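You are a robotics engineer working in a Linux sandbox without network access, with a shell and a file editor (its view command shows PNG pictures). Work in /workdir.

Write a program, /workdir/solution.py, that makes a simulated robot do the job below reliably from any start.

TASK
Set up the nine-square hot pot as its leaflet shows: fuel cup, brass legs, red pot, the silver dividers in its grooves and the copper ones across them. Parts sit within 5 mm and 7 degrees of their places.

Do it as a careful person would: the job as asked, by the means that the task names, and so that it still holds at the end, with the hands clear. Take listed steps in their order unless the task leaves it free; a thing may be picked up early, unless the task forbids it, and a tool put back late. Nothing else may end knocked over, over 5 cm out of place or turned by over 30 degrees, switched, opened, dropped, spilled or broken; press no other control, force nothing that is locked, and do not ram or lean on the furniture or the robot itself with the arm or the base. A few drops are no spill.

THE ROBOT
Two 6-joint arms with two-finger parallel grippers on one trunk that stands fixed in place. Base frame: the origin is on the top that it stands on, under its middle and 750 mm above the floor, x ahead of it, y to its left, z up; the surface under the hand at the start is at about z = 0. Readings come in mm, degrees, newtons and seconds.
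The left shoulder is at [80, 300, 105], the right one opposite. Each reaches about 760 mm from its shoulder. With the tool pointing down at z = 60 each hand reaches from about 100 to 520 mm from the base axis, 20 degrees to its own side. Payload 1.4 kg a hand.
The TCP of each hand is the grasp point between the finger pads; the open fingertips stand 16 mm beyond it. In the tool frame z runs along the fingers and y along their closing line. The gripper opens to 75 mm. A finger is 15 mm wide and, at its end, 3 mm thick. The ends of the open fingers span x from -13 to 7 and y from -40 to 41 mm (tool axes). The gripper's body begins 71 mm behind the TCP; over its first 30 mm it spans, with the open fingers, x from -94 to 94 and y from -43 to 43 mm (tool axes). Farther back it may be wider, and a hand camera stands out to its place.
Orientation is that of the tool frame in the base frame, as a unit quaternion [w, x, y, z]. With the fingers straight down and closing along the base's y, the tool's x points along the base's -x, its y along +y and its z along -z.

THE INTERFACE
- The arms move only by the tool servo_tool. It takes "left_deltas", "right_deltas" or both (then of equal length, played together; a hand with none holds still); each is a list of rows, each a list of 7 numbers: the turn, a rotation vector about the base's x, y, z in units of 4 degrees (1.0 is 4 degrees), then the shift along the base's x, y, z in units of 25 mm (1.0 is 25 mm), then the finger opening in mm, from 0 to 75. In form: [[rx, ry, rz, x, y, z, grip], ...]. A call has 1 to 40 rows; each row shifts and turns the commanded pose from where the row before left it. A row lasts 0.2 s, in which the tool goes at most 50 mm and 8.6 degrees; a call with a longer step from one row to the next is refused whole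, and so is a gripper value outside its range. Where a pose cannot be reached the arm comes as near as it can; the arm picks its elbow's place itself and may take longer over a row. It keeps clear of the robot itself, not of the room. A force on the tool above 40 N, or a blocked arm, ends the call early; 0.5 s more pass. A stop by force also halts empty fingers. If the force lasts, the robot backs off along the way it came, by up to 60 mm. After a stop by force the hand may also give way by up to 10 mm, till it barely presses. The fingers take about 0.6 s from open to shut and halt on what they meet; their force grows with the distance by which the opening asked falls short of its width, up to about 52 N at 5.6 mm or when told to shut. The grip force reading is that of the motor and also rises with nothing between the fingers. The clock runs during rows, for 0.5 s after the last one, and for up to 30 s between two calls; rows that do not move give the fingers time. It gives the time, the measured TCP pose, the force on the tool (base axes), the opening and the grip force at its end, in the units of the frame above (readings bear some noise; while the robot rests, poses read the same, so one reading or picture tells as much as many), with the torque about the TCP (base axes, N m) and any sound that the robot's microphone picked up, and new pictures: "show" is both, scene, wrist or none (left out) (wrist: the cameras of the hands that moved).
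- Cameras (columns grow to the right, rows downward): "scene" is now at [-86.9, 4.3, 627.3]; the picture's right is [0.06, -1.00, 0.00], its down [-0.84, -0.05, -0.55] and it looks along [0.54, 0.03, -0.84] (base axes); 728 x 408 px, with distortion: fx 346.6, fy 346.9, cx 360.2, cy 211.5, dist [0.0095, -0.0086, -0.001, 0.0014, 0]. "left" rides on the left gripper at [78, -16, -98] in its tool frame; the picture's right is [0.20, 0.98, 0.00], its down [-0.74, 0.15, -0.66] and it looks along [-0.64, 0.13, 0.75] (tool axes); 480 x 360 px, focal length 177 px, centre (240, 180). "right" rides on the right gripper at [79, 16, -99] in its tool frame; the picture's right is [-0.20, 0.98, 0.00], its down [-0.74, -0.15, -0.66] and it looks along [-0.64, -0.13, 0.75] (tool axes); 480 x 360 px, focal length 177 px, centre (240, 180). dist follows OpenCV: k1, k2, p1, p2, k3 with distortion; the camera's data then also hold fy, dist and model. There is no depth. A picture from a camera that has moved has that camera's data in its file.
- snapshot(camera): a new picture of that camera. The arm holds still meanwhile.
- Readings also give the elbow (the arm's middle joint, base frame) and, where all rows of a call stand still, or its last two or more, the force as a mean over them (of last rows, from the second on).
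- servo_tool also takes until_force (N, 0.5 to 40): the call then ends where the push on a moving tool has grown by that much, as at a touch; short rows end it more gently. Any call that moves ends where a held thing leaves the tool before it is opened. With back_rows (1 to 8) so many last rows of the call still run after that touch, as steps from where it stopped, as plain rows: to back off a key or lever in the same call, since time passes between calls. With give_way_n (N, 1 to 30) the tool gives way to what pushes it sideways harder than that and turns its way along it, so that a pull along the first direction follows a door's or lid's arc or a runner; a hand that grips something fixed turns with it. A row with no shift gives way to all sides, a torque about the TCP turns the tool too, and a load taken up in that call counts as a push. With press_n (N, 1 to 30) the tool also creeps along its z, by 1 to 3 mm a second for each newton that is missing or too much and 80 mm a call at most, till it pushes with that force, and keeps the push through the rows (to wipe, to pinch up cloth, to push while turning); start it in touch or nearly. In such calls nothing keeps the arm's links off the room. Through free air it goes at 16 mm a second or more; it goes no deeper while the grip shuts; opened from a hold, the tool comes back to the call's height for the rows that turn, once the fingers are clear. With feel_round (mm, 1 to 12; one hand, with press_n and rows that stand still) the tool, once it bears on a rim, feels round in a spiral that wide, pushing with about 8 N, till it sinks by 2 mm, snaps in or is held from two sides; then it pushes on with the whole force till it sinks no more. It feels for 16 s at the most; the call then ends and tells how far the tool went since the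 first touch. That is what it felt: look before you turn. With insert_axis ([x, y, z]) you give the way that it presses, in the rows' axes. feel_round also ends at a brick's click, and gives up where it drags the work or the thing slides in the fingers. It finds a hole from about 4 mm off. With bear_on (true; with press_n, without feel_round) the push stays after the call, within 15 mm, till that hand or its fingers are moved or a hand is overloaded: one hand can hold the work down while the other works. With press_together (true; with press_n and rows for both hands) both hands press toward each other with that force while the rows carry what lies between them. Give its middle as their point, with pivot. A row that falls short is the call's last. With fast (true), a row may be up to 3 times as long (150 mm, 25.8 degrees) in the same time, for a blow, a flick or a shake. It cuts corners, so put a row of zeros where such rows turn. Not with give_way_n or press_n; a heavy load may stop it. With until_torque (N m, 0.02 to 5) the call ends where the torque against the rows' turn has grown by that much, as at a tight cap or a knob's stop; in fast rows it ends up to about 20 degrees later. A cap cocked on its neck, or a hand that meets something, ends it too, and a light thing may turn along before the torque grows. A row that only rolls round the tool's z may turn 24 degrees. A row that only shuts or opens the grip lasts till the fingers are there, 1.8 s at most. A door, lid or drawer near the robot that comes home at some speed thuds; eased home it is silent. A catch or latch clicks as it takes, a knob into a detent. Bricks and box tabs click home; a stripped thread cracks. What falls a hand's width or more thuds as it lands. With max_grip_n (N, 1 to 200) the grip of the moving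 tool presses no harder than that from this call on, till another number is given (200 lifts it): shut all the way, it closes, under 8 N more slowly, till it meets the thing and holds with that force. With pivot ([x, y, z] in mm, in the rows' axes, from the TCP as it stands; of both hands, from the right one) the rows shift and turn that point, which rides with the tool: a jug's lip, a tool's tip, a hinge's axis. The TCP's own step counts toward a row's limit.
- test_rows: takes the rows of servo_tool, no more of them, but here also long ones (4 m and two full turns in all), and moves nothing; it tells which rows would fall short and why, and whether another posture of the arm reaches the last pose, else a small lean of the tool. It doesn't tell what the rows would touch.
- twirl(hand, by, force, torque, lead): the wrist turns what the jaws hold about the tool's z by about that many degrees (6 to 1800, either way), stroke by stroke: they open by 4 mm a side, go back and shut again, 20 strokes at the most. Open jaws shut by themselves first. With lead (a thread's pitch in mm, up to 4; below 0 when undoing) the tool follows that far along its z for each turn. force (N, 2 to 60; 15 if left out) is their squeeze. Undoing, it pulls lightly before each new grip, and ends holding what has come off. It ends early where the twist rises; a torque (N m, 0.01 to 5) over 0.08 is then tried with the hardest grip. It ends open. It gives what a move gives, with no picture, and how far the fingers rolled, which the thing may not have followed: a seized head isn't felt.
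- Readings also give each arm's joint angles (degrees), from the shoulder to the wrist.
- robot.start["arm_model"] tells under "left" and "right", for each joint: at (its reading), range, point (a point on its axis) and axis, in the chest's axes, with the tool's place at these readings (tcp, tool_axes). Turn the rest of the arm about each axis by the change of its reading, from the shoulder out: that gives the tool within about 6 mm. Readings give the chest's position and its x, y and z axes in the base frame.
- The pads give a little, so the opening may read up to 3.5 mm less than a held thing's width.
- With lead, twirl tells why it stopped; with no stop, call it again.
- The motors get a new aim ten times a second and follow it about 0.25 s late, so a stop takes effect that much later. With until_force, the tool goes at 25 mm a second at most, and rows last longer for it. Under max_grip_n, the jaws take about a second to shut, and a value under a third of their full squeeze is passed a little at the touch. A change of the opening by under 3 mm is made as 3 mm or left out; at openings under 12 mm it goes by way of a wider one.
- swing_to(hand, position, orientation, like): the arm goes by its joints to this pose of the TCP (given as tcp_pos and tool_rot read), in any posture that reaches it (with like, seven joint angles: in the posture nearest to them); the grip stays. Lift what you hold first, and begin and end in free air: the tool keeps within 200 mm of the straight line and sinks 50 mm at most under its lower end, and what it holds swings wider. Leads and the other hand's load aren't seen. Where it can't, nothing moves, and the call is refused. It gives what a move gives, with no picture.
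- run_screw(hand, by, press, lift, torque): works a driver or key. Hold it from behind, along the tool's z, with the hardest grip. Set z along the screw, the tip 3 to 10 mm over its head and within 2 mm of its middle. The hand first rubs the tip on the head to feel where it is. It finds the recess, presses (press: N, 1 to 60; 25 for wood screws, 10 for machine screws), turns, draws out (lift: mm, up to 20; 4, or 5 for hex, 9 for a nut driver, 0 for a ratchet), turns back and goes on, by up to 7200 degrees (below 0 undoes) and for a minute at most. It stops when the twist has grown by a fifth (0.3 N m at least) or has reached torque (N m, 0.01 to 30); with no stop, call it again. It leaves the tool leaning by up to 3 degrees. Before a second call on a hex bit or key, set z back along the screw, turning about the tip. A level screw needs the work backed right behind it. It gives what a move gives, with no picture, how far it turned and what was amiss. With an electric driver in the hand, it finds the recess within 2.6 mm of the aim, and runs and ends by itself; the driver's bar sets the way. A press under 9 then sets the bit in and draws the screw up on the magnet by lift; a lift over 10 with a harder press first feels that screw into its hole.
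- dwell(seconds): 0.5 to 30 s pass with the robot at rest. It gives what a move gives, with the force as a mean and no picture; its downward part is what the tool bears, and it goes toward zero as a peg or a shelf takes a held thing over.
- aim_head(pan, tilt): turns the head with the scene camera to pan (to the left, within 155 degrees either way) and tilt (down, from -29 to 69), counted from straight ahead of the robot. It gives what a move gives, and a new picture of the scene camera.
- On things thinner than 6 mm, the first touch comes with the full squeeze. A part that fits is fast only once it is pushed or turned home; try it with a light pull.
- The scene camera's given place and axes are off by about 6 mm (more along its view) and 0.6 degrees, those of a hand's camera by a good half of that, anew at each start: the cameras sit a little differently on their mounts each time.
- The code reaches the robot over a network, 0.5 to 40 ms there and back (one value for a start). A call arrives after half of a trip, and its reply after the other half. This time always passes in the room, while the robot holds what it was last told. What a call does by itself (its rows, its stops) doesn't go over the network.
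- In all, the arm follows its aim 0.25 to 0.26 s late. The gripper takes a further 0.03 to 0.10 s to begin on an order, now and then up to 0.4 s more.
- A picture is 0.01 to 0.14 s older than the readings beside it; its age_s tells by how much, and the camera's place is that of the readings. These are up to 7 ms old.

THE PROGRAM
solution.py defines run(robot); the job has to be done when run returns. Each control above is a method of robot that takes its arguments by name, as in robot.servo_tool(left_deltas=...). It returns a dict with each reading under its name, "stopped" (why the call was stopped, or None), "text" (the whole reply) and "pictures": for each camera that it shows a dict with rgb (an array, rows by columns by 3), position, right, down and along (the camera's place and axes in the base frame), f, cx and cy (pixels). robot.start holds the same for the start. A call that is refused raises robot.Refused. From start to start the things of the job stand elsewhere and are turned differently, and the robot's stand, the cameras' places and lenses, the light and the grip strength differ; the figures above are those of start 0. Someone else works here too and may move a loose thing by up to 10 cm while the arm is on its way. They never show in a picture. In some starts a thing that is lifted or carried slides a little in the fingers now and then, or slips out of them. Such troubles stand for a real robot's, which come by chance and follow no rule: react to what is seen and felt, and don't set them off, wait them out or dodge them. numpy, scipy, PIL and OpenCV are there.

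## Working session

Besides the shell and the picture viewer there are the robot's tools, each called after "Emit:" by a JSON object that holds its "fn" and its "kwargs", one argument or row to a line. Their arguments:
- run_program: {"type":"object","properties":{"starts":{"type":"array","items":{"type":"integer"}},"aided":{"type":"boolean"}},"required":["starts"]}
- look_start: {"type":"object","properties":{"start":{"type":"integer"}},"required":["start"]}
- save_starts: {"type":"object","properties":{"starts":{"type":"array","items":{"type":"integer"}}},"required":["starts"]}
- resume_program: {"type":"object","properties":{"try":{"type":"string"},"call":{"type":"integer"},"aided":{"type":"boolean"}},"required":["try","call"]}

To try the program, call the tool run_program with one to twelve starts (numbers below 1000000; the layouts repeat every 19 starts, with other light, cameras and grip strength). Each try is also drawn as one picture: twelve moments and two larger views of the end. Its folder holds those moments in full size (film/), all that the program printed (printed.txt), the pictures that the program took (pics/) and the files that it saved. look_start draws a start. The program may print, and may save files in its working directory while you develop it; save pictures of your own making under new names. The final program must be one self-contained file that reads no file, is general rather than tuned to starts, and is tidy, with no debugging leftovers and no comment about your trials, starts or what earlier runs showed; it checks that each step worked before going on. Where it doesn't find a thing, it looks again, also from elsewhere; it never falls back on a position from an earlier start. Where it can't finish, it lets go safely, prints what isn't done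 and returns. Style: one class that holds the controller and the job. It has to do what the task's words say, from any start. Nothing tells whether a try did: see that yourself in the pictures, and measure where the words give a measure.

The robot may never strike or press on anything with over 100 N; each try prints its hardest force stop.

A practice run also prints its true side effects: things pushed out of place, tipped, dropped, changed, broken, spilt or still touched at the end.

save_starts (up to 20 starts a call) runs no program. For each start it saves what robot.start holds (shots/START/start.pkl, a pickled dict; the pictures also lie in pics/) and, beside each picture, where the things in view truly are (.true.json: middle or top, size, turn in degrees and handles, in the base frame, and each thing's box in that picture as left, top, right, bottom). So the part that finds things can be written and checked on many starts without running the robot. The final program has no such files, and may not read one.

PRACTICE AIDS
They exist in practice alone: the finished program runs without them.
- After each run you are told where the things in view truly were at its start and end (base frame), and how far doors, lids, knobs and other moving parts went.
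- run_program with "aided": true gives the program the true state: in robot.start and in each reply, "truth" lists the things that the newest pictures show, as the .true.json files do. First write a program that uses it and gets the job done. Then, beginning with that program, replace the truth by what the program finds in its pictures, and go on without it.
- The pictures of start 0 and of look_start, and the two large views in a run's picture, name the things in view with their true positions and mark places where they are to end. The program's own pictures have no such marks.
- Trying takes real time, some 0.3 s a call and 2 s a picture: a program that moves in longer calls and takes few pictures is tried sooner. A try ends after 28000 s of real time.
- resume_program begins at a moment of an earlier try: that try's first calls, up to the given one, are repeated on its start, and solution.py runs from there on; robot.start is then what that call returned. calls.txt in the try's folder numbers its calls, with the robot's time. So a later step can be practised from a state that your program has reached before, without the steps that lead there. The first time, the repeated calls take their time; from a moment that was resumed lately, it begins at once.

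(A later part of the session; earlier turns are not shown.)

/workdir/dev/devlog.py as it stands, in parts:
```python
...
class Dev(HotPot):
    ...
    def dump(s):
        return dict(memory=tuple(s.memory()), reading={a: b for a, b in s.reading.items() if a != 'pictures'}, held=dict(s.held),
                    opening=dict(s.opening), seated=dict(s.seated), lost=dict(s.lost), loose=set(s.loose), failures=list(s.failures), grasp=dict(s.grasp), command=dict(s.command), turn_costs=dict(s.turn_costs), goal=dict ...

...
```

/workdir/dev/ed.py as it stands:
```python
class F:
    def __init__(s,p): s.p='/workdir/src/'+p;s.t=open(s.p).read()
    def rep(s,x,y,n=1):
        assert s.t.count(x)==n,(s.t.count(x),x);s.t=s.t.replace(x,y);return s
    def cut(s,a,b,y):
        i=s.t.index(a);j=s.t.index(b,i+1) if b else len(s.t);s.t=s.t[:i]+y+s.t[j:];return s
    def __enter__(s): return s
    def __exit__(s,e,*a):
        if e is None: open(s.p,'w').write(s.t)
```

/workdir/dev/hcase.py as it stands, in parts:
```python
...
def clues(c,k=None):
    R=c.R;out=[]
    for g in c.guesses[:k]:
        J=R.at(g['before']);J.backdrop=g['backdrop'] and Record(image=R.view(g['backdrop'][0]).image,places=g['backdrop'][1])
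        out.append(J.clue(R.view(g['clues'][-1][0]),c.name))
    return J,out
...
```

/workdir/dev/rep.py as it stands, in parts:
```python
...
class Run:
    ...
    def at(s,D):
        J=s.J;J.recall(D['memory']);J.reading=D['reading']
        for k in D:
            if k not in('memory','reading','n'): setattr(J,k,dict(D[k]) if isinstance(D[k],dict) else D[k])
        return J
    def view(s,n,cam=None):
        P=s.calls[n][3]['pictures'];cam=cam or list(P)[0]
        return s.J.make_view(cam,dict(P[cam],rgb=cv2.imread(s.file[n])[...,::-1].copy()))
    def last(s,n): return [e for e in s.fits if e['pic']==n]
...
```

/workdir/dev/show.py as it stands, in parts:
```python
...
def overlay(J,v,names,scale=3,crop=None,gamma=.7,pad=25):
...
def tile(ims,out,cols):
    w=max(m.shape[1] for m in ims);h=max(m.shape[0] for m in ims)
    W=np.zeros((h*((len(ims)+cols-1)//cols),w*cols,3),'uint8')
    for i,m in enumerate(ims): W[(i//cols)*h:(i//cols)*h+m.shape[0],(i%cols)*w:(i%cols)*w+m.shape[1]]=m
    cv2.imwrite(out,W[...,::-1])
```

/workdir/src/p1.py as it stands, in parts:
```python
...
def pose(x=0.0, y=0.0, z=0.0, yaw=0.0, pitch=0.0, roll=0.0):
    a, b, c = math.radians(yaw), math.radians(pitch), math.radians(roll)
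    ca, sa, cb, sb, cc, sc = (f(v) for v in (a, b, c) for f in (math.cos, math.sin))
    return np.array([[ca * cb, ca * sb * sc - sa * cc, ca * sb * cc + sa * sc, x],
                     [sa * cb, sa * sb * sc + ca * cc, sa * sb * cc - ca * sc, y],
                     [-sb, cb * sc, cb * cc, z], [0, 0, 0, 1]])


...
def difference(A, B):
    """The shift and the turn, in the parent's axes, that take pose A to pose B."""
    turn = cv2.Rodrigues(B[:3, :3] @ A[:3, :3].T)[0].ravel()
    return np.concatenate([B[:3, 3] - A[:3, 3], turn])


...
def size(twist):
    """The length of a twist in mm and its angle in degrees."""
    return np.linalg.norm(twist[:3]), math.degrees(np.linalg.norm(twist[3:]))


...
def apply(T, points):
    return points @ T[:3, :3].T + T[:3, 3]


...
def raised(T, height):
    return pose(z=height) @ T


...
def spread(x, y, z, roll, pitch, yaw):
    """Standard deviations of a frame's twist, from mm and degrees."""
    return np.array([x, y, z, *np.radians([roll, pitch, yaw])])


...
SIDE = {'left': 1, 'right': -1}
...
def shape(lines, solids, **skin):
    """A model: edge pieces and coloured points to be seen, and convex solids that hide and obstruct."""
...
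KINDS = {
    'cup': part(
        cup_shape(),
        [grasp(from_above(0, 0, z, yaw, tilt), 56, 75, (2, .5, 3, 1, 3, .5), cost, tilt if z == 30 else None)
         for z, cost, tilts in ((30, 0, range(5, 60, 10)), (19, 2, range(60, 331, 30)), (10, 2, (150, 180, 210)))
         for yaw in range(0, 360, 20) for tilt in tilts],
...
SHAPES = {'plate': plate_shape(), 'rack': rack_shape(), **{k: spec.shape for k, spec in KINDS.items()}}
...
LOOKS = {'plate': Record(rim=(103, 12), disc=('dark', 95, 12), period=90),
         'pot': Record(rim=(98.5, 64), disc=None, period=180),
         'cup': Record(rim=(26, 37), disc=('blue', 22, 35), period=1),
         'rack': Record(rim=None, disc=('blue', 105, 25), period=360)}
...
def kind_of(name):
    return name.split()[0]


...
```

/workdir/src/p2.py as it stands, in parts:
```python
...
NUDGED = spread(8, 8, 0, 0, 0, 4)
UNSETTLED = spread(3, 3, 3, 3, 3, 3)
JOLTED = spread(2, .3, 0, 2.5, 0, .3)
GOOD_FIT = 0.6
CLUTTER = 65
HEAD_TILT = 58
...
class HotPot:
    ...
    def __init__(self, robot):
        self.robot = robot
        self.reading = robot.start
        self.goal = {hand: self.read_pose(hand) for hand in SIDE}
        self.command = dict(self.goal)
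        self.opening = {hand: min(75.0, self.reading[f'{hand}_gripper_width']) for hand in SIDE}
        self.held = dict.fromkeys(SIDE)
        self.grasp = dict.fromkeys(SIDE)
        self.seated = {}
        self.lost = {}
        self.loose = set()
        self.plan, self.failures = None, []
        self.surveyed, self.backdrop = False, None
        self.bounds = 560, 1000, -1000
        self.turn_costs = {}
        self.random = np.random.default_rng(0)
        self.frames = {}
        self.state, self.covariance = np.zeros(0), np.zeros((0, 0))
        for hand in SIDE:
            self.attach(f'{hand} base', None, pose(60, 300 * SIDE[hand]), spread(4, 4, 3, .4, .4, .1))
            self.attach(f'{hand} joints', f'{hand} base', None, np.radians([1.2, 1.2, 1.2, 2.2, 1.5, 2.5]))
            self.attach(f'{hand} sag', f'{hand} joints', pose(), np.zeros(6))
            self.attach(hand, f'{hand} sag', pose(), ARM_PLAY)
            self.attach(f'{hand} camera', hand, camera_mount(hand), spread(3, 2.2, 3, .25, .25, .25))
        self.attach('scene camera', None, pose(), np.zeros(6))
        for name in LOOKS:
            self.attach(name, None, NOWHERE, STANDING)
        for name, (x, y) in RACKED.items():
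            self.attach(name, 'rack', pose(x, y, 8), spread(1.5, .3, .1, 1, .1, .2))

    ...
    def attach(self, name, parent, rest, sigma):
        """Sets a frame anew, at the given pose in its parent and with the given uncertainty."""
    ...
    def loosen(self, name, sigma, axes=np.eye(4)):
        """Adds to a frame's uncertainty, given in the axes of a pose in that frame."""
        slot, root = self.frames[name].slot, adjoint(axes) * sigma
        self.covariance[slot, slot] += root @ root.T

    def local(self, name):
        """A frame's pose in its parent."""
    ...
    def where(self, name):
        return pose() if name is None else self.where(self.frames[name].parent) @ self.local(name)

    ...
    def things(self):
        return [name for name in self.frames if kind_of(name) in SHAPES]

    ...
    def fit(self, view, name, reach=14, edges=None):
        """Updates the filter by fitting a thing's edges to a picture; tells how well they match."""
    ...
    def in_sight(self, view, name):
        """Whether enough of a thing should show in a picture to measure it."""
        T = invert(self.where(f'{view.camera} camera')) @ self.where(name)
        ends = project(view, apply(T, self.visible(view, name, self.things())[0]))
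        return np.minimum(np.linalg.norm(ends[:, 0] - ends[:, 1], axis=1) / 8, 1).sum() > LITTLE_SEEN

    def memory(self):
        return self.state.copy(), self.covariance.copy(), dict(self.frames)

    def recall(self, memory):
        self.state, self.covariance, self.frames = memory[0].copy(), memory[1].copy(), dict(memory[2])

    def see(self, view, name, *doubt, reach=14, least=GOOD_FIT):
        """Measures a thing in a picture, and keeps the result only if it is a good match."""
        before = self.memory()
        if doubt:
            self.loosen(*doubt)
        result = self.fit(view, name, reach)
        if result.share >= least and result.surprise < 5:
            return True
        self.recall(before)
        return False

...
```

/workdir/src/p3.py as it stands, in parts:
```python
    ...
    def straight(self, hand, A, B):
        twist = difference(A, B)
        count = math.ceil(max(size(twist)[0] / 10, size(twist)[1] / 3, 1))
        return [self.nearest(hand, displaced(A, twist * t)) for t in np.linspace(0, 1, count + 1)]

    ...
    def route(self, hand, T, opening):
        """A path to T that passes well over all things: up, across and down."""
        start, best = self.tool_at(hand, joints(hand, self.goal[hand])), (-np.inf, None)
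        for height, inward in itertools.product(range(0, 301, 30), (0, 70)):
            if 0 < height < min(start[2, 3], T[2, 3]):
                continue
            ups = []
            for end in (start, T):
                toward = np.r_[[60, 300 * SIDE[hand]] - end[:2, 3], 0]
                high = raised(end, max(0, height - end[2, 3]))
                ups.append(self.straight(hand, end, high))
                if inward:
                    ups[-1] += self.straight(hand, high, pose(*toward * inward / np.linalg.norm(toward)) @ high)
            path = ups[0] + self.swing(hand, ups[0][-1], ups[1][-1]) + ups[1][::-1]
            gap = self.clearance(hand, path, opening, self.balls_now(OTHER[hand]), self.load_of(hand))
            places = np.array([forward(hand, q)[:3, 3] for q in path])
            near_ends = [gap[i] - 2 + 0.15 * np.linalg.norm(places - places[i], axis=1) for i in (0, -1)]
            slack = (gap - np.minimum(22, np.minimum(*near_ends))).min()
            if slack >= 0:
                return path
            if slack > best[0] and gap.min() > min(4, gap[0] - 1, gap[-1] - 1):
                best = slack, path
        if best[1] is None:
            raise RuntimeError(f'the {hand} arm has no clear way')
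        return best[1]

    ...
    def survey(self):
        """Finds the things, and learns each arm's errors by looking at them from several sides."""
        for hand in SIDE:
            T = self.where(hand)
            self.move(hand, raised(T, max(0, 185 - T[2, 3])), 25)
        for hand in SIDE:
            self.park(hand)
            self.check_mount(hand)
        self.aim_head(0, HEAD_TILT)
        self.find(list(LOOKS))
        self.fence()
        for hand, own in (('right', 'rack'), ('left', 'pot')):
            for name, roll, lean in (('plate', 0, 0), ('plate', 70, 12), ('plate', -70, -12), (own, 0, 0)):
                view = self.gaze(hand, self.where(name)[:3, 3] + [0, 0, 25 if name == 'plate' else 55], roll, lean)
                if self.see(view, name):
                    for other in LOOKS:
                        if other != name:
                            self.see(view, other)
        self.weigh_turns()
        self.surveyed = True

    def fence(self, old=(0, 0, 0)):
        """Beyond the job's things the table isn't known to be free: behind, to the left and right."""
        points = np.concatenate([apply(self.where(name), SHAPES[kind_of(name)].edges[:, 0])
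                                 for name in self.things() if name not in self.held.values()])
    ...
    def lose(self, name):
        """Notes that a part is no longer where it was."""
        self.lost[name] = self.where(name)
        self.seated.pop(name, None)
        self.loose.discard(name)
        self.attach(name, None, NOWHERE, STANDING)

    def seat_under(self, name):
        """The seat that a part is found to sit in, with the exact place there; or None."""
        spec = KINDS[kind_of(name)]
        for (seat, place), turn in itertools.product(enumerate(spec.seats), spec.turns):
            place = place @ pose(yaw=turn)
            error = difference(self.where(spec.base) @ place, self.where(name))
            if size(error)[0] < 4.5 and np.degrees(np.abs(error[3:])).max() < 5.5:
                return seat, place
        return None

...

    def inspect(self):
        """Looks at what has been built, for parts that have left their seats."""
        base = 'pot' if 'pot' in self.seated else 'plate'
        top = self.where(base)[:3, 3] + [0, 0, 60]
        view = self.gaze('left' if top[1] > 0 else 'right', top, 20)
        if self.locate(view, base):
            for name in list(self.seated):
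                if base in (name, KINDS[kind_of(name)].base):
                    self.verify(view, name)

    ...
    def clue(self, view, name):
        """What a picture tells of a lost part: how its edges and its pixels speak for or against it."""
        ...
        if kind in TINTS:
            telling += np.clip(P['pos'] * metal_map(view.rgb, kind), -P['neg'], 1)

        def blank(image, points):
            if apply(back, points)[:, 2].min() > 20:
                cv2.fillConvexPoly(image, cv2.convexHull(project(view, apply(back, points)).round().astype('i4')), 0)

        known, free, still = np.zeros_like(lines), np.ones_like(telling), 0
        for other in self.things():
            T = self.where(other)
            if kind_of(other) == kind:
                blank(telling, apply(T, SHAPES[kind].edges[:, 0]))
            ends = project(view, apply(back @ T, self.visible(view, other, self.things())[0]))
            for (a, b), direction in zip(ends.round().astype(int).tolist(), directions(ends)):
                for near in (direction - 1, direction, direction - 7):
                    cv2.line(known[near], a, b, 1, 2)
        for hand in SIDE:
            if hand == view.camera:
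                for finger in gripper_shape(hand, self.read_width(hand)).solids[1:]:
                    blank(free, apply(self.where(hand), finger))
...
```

View /workdir/dev/a.png

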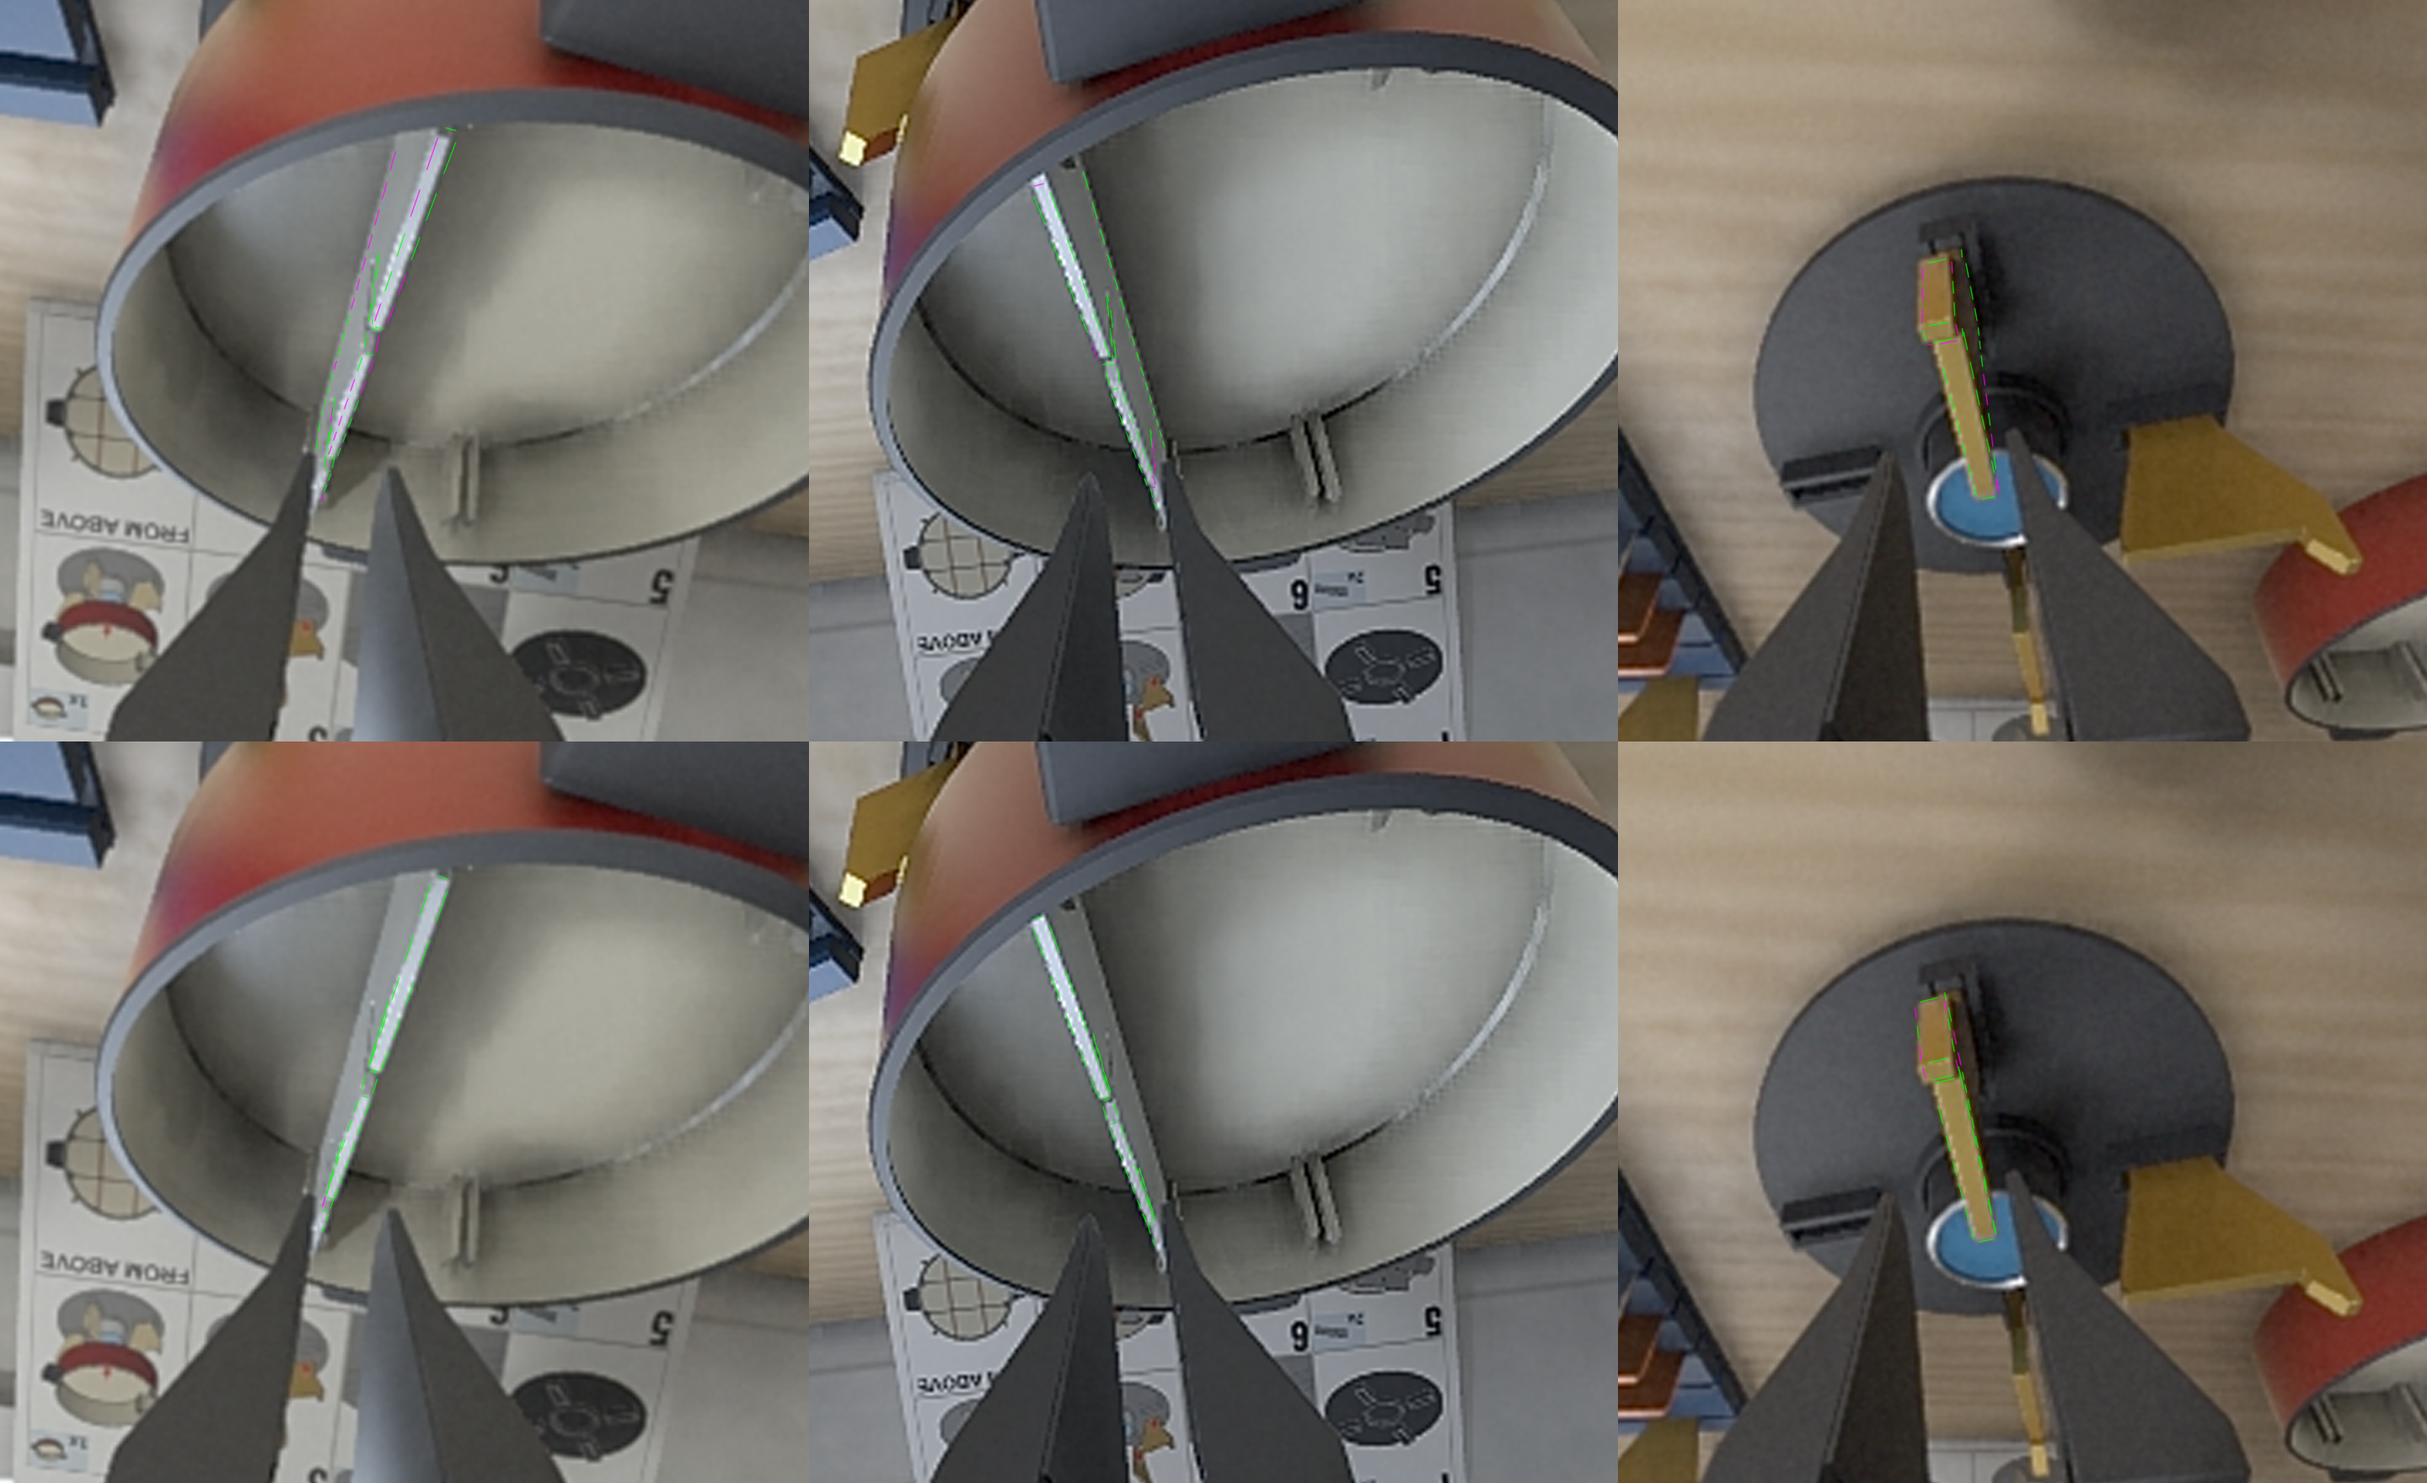

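```bash
cd /workdir/dev; cat > /tmp/t.py <<'EOF'
import sys,glob,collections; sys.path.insert(0,'/workdir/dev')
from rep import *
S=collections.defaultdict(list)
tests={'ok':pose(),'up6':pose(z=-6),'up12':pose(z=-12),'up26':pose(z=-26),'side4':pose(y=4),'side7':pose(y=-7),'x8':pose(8),'pitch8':pose(88)@pose(pitch=-6)@pose(-88),'roll10':pose(roll=10),'gone':pose(20,35,0,yaw=30)}
for d in sorted(glob.glob('/workdir/runs/012*'))[::1]:
    R=Run(d)
    for e in R.log:
        if e['kind']!='snap': continue
        F=[f for f in R.last(e['pic']) if f['a']==(4,) and f['name'] in f['before']['seated']]
        if not F: continue
        v=R.view(e['pic'])
        for f in F:
            name=f['name']
            for k,D in tests.items():
                J=R.at(f['before']); J.attach(name,J.frames[name].parent,J.local(name)@D,KINDS[kind_of(name)].play)
                r=J.fit(v,name,2); S[kind_of(name),len(F)>1,k].append((r.share if r.surprise<5 else 0))
for kind in KINDS:
  for ins in (False,True):
    if S[kind,ins,'ok']:
        print(kind,ins,len(S[kind,ins,'ok']),'ok',np.sort(S[kind,ins,'ok'])[:4].round(2).tolist(),' '.join(f"{k} {np.mean(np.array(S[kind,ins,k])>=.6):.2f}/{np.mean(np.array(S[kind,ins,k])>=.7):.2f}" for k in tests))
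EOF
time python /tmp/t.py
cat > /tmp/u.py <<'EOF'
import sys,glob,collections; sys.path.insert(0,'/workdir/dev')
from rep import *
for d in sorted(glob.glob('/workdir/runs/012*')):
    R=Run(d);S=collections.defaultdict(list)
    for f in R.fits:
        if f['name'] in('rack','plate','pot') and f['a']==(14,) and f['r']['amount']>40: S[f['camera'][0],f['name']].append(f['r']['share'])
    print(d[-7:],' '.join(f"{c}{n[:2]} {np.percentile(v,5):.2f}/{np.median(v):.2f}" for (c,n),v in sorted(S.items())))
EOF
python /tmp/u.py
```

```text
cup False 10 ok [0.85, 0.86, 0.89, 0.94] ok 1.00/1.00 up6 0.90/0.60 up12 0.00/0.00 up26 0.00/0.00 side4 0.50/0.30 side7 0.10/0.10 x8 0.20/0.00 pitch8 0.30/0.00 roll10 0.50/0.30 gone 0.00/0.00
leg False 39 ok [0.54, 0.68, 0.74, 0.85] ok 0.97/0.95 up6 1.00/0.92 up12 0.92/0.74 up26 0.74/0.28 side4 0.95/0.85 side7 0.64/0.28 x8 0.97/0.87 pitch8 0.92/0.67 roll10 0.51/0.36 gone 0.03/0.00
pot False 8 ok [0.91, 0.91, 0.93, 0.95] ok 1.00/1.00 up6 0.25/0.25 up12 0.00/0.00 up26 0.00/0.00 side4 0.88/0.88 side7 0.75/0.50 x8 0.50/0.00 pitch8 0.62/0.12 roll10 0.00/0.00 gone 0.00/0.00
pot True 9 ok [0.83, 0.89, 0.92, 0.93] ok 1.00/1.00 up6 1.00/0.78 up12 0.44/0.00 up26 0.22/0.00 side4 1.00/1.00 side7 0.33/0.00 x8 0.67/0.33 pitch8 0.67/0.22 roll10 0.33/0.00 gone 0.00/0.00
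silver False 16 ok [0.88, 0.9, 0.93, 0.94] ok 1.00/1.00 up6 1.00/1.00 up12 1.00/0.88 up26 0.88/0.62 side4 0.56/0.25 side7 0.50/0.31 x8 1.00/1.00 pitch8 1.00/0.88 roll10 0.44/0.25 gone 0.19/0.06
silver True 18 ok [0.86, 0.9, 0.92, 0.94] ok 1.00/1.00 up6 0.78/0.78 up12 0.61/0.61 up26 0.28/0.17 side4 0.83/0.72 side7 0.22/0.22 x8 0.94/0.89 pitch8 0.50/0.39 roll10 0.06/0.00 gone 0.11/0.00
copper False 16 ok [0.93, 0.93, 0.95, 0.95] ok 1.00/1.00 up6 1.00/1.00 up12 1.00/1.00 up26 1.00/0.75 side4 0.62/0.31 side7 0.44/0.25 x8 1.00/1.00 pitch8 1.00/1.00 roll10 0.31/0.06 gone 0.00/0.00
copper True 18 ok [0.89, 0.89, 0.91, 0.92] ok 1.00/1.00 up6 1.00/0.78 up12 0.28/0.22 up26 0.17/0.11 side4 0.61/0.44 side7 0.39/0.17 x8 1.00/1.00 pitch8 0.56/0.28 roll10 0.17/0.17 gone 0.11/0.00
start19 lpl 0.81/0.92 lpo 0.89/0.94 lra 0.93/0.96 rpl 0.81/0.92 rpo 0.88/0.91 rra 0.87/0.91 spl 0.86/0.88 spo 0.86/0.87 sra 0.82/0.86
start20 lpl 0.84/0.93 lpo 0.89/0.92 lra 0.87/0.92 rpl 0.80/0.87 rpo 0.77/0.90 rra 0.78/0.83 spl 0.90/0.92 spo 0.91/0.92 sra 0.78/0.82
start21 lpl 0.82/0.87 lpo 0.87/0.92 lra 0.77/0.81 rpl 0.70/0.76 rpo 0.74/0.79 rra 0.52/0.59 spl 0.88/0.90 spo 0.91/0.92 sra 0.84/0.86
start22 lpl 0.88/0.91 lpo 0.85/0.92 lra 0.90/0.91 rpl 0.82/0.90 rpo 0.83/0.90 rra 0.78/0.92 spl 0.88/0.92 spo 0.92/0.92 sra 0.82/0.83
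start23 lpl 0.88/0.90 lpo 0.89/0.95 lra 0.89/0.91 rpl 0.76/0.87 rpo 0.79/0.80 rra 0.77/0.84 spl 0.88/0.90 spo 0.89/0.90 sra 0.89/0.91
start24 lpl 0.92/0.95 lpo 0.93/0.97 lra 0.93/0.97 rpl 0.90/0.95 rpo 0.91/0.95 rra 0.92/0.94 spl 0.82/0.85 spo 0.86/0.87 sra 0.80/0.85
start25 lpl 0.82/0.86 lpo 0.82/0.87 lra 0.74/0.86 rpl 0.88/0.93 rpo 0.88/0.95 rra 0.94/0.96 spl 0.90/0.92 spo 0.86/0.87 sra 0.87/0.90
start26 lpl 0.64/0.81 lpo 0.82/0.87 lra 0.79/0.80 rpl 0.83/0.89 rpo 0.83/0.92 rra 0.80/0.87 spl 0.86/0.89 spo 0.92/0.93 sra 0.88/0.92
start27 lpl 0.89/0.96 lpo 0.88/0.96 lra 0.84/0.97 rpl 0.82/0.91 rpo 0.89/0.92 rra 0.86/0.95 spl 0.90/0.93 spo 0.90/0.91 sra 0.91/0.92
start28 lpl 0.88/0.90 lpo 0.86/0.90 lra 0.86/0.87 rpl 0.81/0.91 rpo 0.86/0.93 rra 0.85/0.91 spl 0.84/0.89 spo 0.92/0.92 sra 0.81/0.87
real	1m33.795s
user	1m30.001s
sys	0m0.744s
```

```bash
cd /workdir/dev; cat > /tmp/e.py <<'EOF'
import sys; sys.path.insert(0,'/workdir/dev')
from ed import F
with F('p2.py') as f:
    f.rep('''        """Measures a thing in a picture, and keeps the result only if it is a good match."""
        before = self.memory()
''','''        """Measures a thing in a picture, and keeps the result only if it is a good match for that camera."""
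        before, shares = self.memory(), self.shares[view.camera]
''')
    f.rep('''        if result.share >= least and result.surprise < 5:
            return True
''','''        if result.share >= least * min(1, np.median(shares) / SHARP_FIT) and result.surprise < 5:
            shares.append(result.share)
            return True
''')
    f.rep("GOOD_FIT = 0.6\n","GOOD_FIT, SHARP_FIT = 0.6, 0.88\n")
    f.rep("        self.turn_costs = {}\n","        self.turn_costs = {}\n        self.shares = {camera: [SHARP_FIT] for camera in ('scene', *SIDE)}\n")
    f.rep("UNSETTLED = spread(3, 3, 3, 3, 3, 3)\n","UNSETTLED = spread(3, 3, 3, 3, 3, 3)\nUNSEATED = spread(3, 3, 4, 1, 3, 2)\n")
with F('p3.py') as f:
    f.rep("itertools.product(range(0, 301, 30), (0, 70)):","itertools.product(range(0, 301, 30), (0, 70, -30)):")
    f.cut("                toward = np.r_[[60","            path = ups[0] +","""                toward = np.r_[[60, 300 * SIDE[hand]] - end[:2, 3], 0]
                high = raised(end, max(0, height - end[2, 3]))
                aside = pose(*toward * inward / np.linalg.norm(toward)) @ high
                ups.append(self.straight(hand, end, high) + self.straight(hand, high, aside) if inward > 0
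                           else self.straight(hand, end, aside))
""")
    f.rep("gap.min() > min(4, gap[0] - 1, gap[-1] - 1)","gap.min() > min(0, gap[0] - 3, gap[-1] - 3)")
    f.cut("    def seat_under(","    def inspect(",'''    def seat_under(self, name, ray=np.zeros(3)):
        """The seat that a part is found to sit in, with the exact place there; or None.

        Along the ray on which it was seen, its place is known less well.
        """
        spec = KINDS[kind_of(name)]
        middle = pose(*spec.shape.centre)
        for (seat, place), turn in itertools.product(enumerate(spec.seats), spec.turns):
            place = place @ pose(yaw=turn)
            error = difference(self.where(spec.base) @ place @ middle, self.where(name) @ middle)
            error[:3] -= 0.5 * ray * (ray @ error[:3])
            if size(error)[0] < 4.5 and np.degrees(np.abs(error[3:])).max() < 5.5:
                return seat, place
        return None

    def verify(self, view, name):
        """Measures a seated part with an open mind, and notes it as lost if it isn't in its seat."""
        if self.in_sight(view, name):
            before, centre = self.memory(), SHAPES[kind_of(name)].centre
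            ray = apply(self.where(name), centre) - self.where(f'{view.camera} camera')[:3, 3]
            good = (self.see(view, name, name, UNSEATED, pose(*centre), reach=4)
                    and self.seat_under(name, ray / np.linalg.norm(ray)))
            self.recall(before)
            if not good:
                self.lose(name)

''')
    f.rep("""            for other in self.things():
                self.see(view, other, other, JOLTED * (self.frames[other].parent == 'rack'), reach=5)
            clues.append(self.clue(view, name))
""","""            for other in LOOKS:
                self.see(view, other, reach=5)
            before = self.memory()
            for other in self.things():
                if self.frames[other].parent == 'rack':
                    self.see(view, other, other, JOLTED, reach=5)
            clues.append(self.clue(view, name))
            self.recall(before)
""")
EOF
python /tmp/e.py; sed -i 's/turn_costs=dict(s.turn_costs),/turn_costs=dict(s.turn_costs), shares={k: list(v) for k, v in s.shares.items()},/' devlog.py
cat > /tmp/t.py <<'EOF'
import sys,glob,collections; sys.path.insert(0,'/workdir/dev')
from rep import *
S=collections.defaultdict(list)
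tests={'ok':pose(),'up6':pose(z=-6),'up12':pose(z=-12),'up26':pose(z=-26),'side4':pose(y=4),'side7':pose(y=-7),'x8':pose(8),'pitch6':pose(88)@pose(pitch=-6)@pose(-88),'roll10':pose(roll=10),'gone':pose(20,35,0,yaw=30)}
for d in sorted(glob.glob('/workdir/runs/012*'))[::1]:
    R=Run(d)
    for e in R.log:
        if e['kind']!='snap': continue
        F=[f for f in R.last(e['pic']) if f['a']==(4,) and f['name'] in f['before']['seated']]
        if not F: continue
        v=R.view(e['pic'])
        for f in F:
            name=f['name'];spec=KINDS[kind_of(name)];seats=spec.seats;turns=spec.turns
            for k,D in tests.items():
                J=R.at(f['before']); J.shares={c:[.88] for c in J.shares};P_=J.frames[name].rest@D
                J.attach(name,J.frames[name].parent,P_,spec.play)
                spec.seats=[P_];spec.turns=(0,)
                J.verify(v,name); S[kind_of(name),len(F)>1,k].append(name not in J.lost)
            spec.seats=seats;spec.turns=turns
for kind in KINDS:
  for ins in (False,True):
    if S[kind,ins,'ok']:
        print(kind,ins,len(S[kind,ins,'ok']),' '.join(f"{k} {np.mean(S[kind,ins,k]):.2f}" for k in tests))
EOF
time python /tmp/t.py
```

```text
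cup False 10 ok 1.00 up6 0.60 up12 0.00 up26 0.00 side4 0.80 side7 0.00 x8 0.00 pitch6 0.00 roll10 0.00 gone 0.00
leg False 39 ok 0.97 up6 0.31 up12 0.15 up26 0.41 side4 0.79 side7 0.00 x8 0.49 pitch6 0.38 roll10 0.10 gone 0.00
pot False 8 ok 1.00 up6 0.75 up12 0.00 up26 0.00 side4 1.00 side7 0.00 x8 0.00 pitch6 0.00 roll10 0.00 gone 0.00
pot True 9 ok 1.00 up6 0.78 up12 0.00 up26 0.00 side4 0.56 side7 0.00 x8 0.00 pitch6 0.00 roll10 0.22 gone 0.00
silver False 16 ok 0.88 up6 0.50 up12 0.19 up26 0.12 side4 0.50 side7 0.00 x8 0.62 pitch6 0.25 roll10 0.12 gone 0.12
silver True 18 ok 1.00 up6 1.00 up12 0.22 up26 0.17 side4 0.94 side7 0.06 x8 0.50 pitch6 0.17 roll10 0.00 gone 0.06
copper False 16 ok 1.00 up6 1.00 up12 0.94 up26 0.75 side4 0.75 side7 0.00 x8 0.94 pitch6 0.94 roll10 0.00 gone 0.00
copper True 18 ok 1.00 up6 0.94 up12 0.17 up26 0.17 side4 0.83 side7 0.22 x8 0.50 pitch6 0.28 roll10 0.17 gone 0.11
real	1m28.018s
user	1m27.528s
sys	0m0.432s
```

```bash
cd /workdir/dev; cat > /tmp/t.py <<'EOF'
import sys,glob,collections; sys.path.insert(0,'/workdir/dev')
from rep import *
ims=[]
for d in sorted(glob.glob('/workdir/runs/012*'))[::1]:
    R=Run(d)
    for f in R.fits:
        if f['a']==(4,) and f['name'] in f['before']['seated']:
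            name=f['name'];v=R.view(f['pic']);bad=0
            for rep in range(3):
                J=R.at(f['before']); J.shares={c:[.88] for c in J.shares}
                J.verify(v,name);bad+=name in J.lost
            if bad:
                J=R.at(f['before']);c=SHAPES[kind_of(name)].centre;A=J.where(name)@pose(*c);J.loosen(name,UNSEATED,pose(*c));r=J.fit(v,name,4)
                e=difference(A,J.where(name)@pose(*c));print(d[-7:],f['pic'],name,bad,r,A[:3,:3].T@e[:3],np.degrees(A[:3,:3].T@e[3:]))
                ims.append(overlay(J,v,[name],3,(140,20,380,240)))
tile(ims,'a.png',3)
EOF
time python /tmp/t.py
```

```text
start19 163 leg 1 3 namespace(share=np.float64(0.8816588456367604), amount=np.float64(31.284551626734235), surprise=1.044685526930956) [0.8 0.3 0.3] [-0.1  4.3 -0.5]
start19 272 silver 2 3 namespace(share=np.float64(0.860678557051452), amount=np.float64(14.355292033105123), surprise=2.4259437256386804) [-3.3  3.  -6. ] [ 4.8 -3.3 -0.1]
start20 295 silver 1 3 namespace(share=np.float64(0.8981730673244221), amount=np.float64(39.530481361050974), surprise=0.7376365520174529) [-1.  -0.6 -1.3] [-0.1  2.4  0.5]
start22 192 leg 3 1 namespace(share=np.float64(0.8378425407220885), amount=np.float64(36.114964436380816), surprise=1.6230067309985827) [ 5.9 -0.5  1.5] [-0.7 -2.2 -0.2]
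start22 267 silver 2 3 namespace(share=np.float64(1.0), amount=np.float64(18.568710571631932), surprise=3.989501204199366) [ 0.3  4.9 -0.3] [10.8  1.1  0.8]
start23 163 leg 1 3 namespace(share=np.float64(0.8828284630545882), amount=np.float64(35.764486957454906), surprise=2.344218484668636) [ 8.  -0.8  6.2] [-0.1 -1.7 -0.9]
start25 268 silver 2 3 namespace(share=np.float64(1.0), amount=np.float64(32.57249175462296), surprise=3.787303693150792) [-1.4  4.8 -2.7] [10.1  0.6  0.1]
start25 353 copper 1 3 namespace(share=np.float64(0.9392282464595952), amount=np.float64(32.910026179683655), surprise=3.1828167257633946) [-0.3  3.7  2.4] [ 8.5 -1.3  0.1]
start26 244 silver 1 3 namespace(share=np.float64(1.0), amount=np.float64(39.279275594628395), surprise=2.7130515559975525) [ 0.  -3.1 -1.6] [-7.4 -0.5  0.1]
start26 289 silver 2 3 namespace(share=np.float64(0.9735169818273642), amount=np.float64(37.274368015932374), surprise=2.374627992951503) [ 0.4 -3.1 -1. ] [-6.3 -0.5 -0.2]
start26 383 copper 2 1 namespace(share=np.float64(0.9331622431127085), amount=np.float64(37.02848259746127), surprise=1.5172263315515588) [-1.4  0.   1.6] [ 0.   5.7 -0.2]
start27 153 leg 3 3 namespace(share=np.float64(0.8863466178614439), amount=np.float64(34.2583857313256), surprise=2.090989243320817) [ 7.2 -0.9  5.1] [-0.8 -1.5 -1. ]
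start27 248 silver 1 3 namespace(share=np.float64(1.0), amount=np.float64(33.632551361549645), surprise=2.418601571507548) [ 1.4  2.5 -2.6] [ 6.5 -0.   0.2]
start28 191 leg 3 2 namespace(share=np.float64(0.8946694180022573), amount=np.float64(32.9985735279318), surprise=1.812704344804852) [ 6.4 -0.2  4.1] [-0.2 -1.8 -0.4]
start28 258 silver 2 3 namespace(share=np.float64(1.0), amount=np.float64(44.79555246456284), surprise=2.1605667473332355) [ 0.2  2.4 -0.3] [5.9 0.1 0.1]
start28 315 silver 1 2 namespace(share=np.float64(0.9796006683026917), amount=np.float64(49.02121377495652), surprise=2.006359537397776) [-1.4 -2.5 -0.1] [-5.3  0.2 -0.2]
real	0m29.226s
user	0m28.732s
sys	0m0.456s
```

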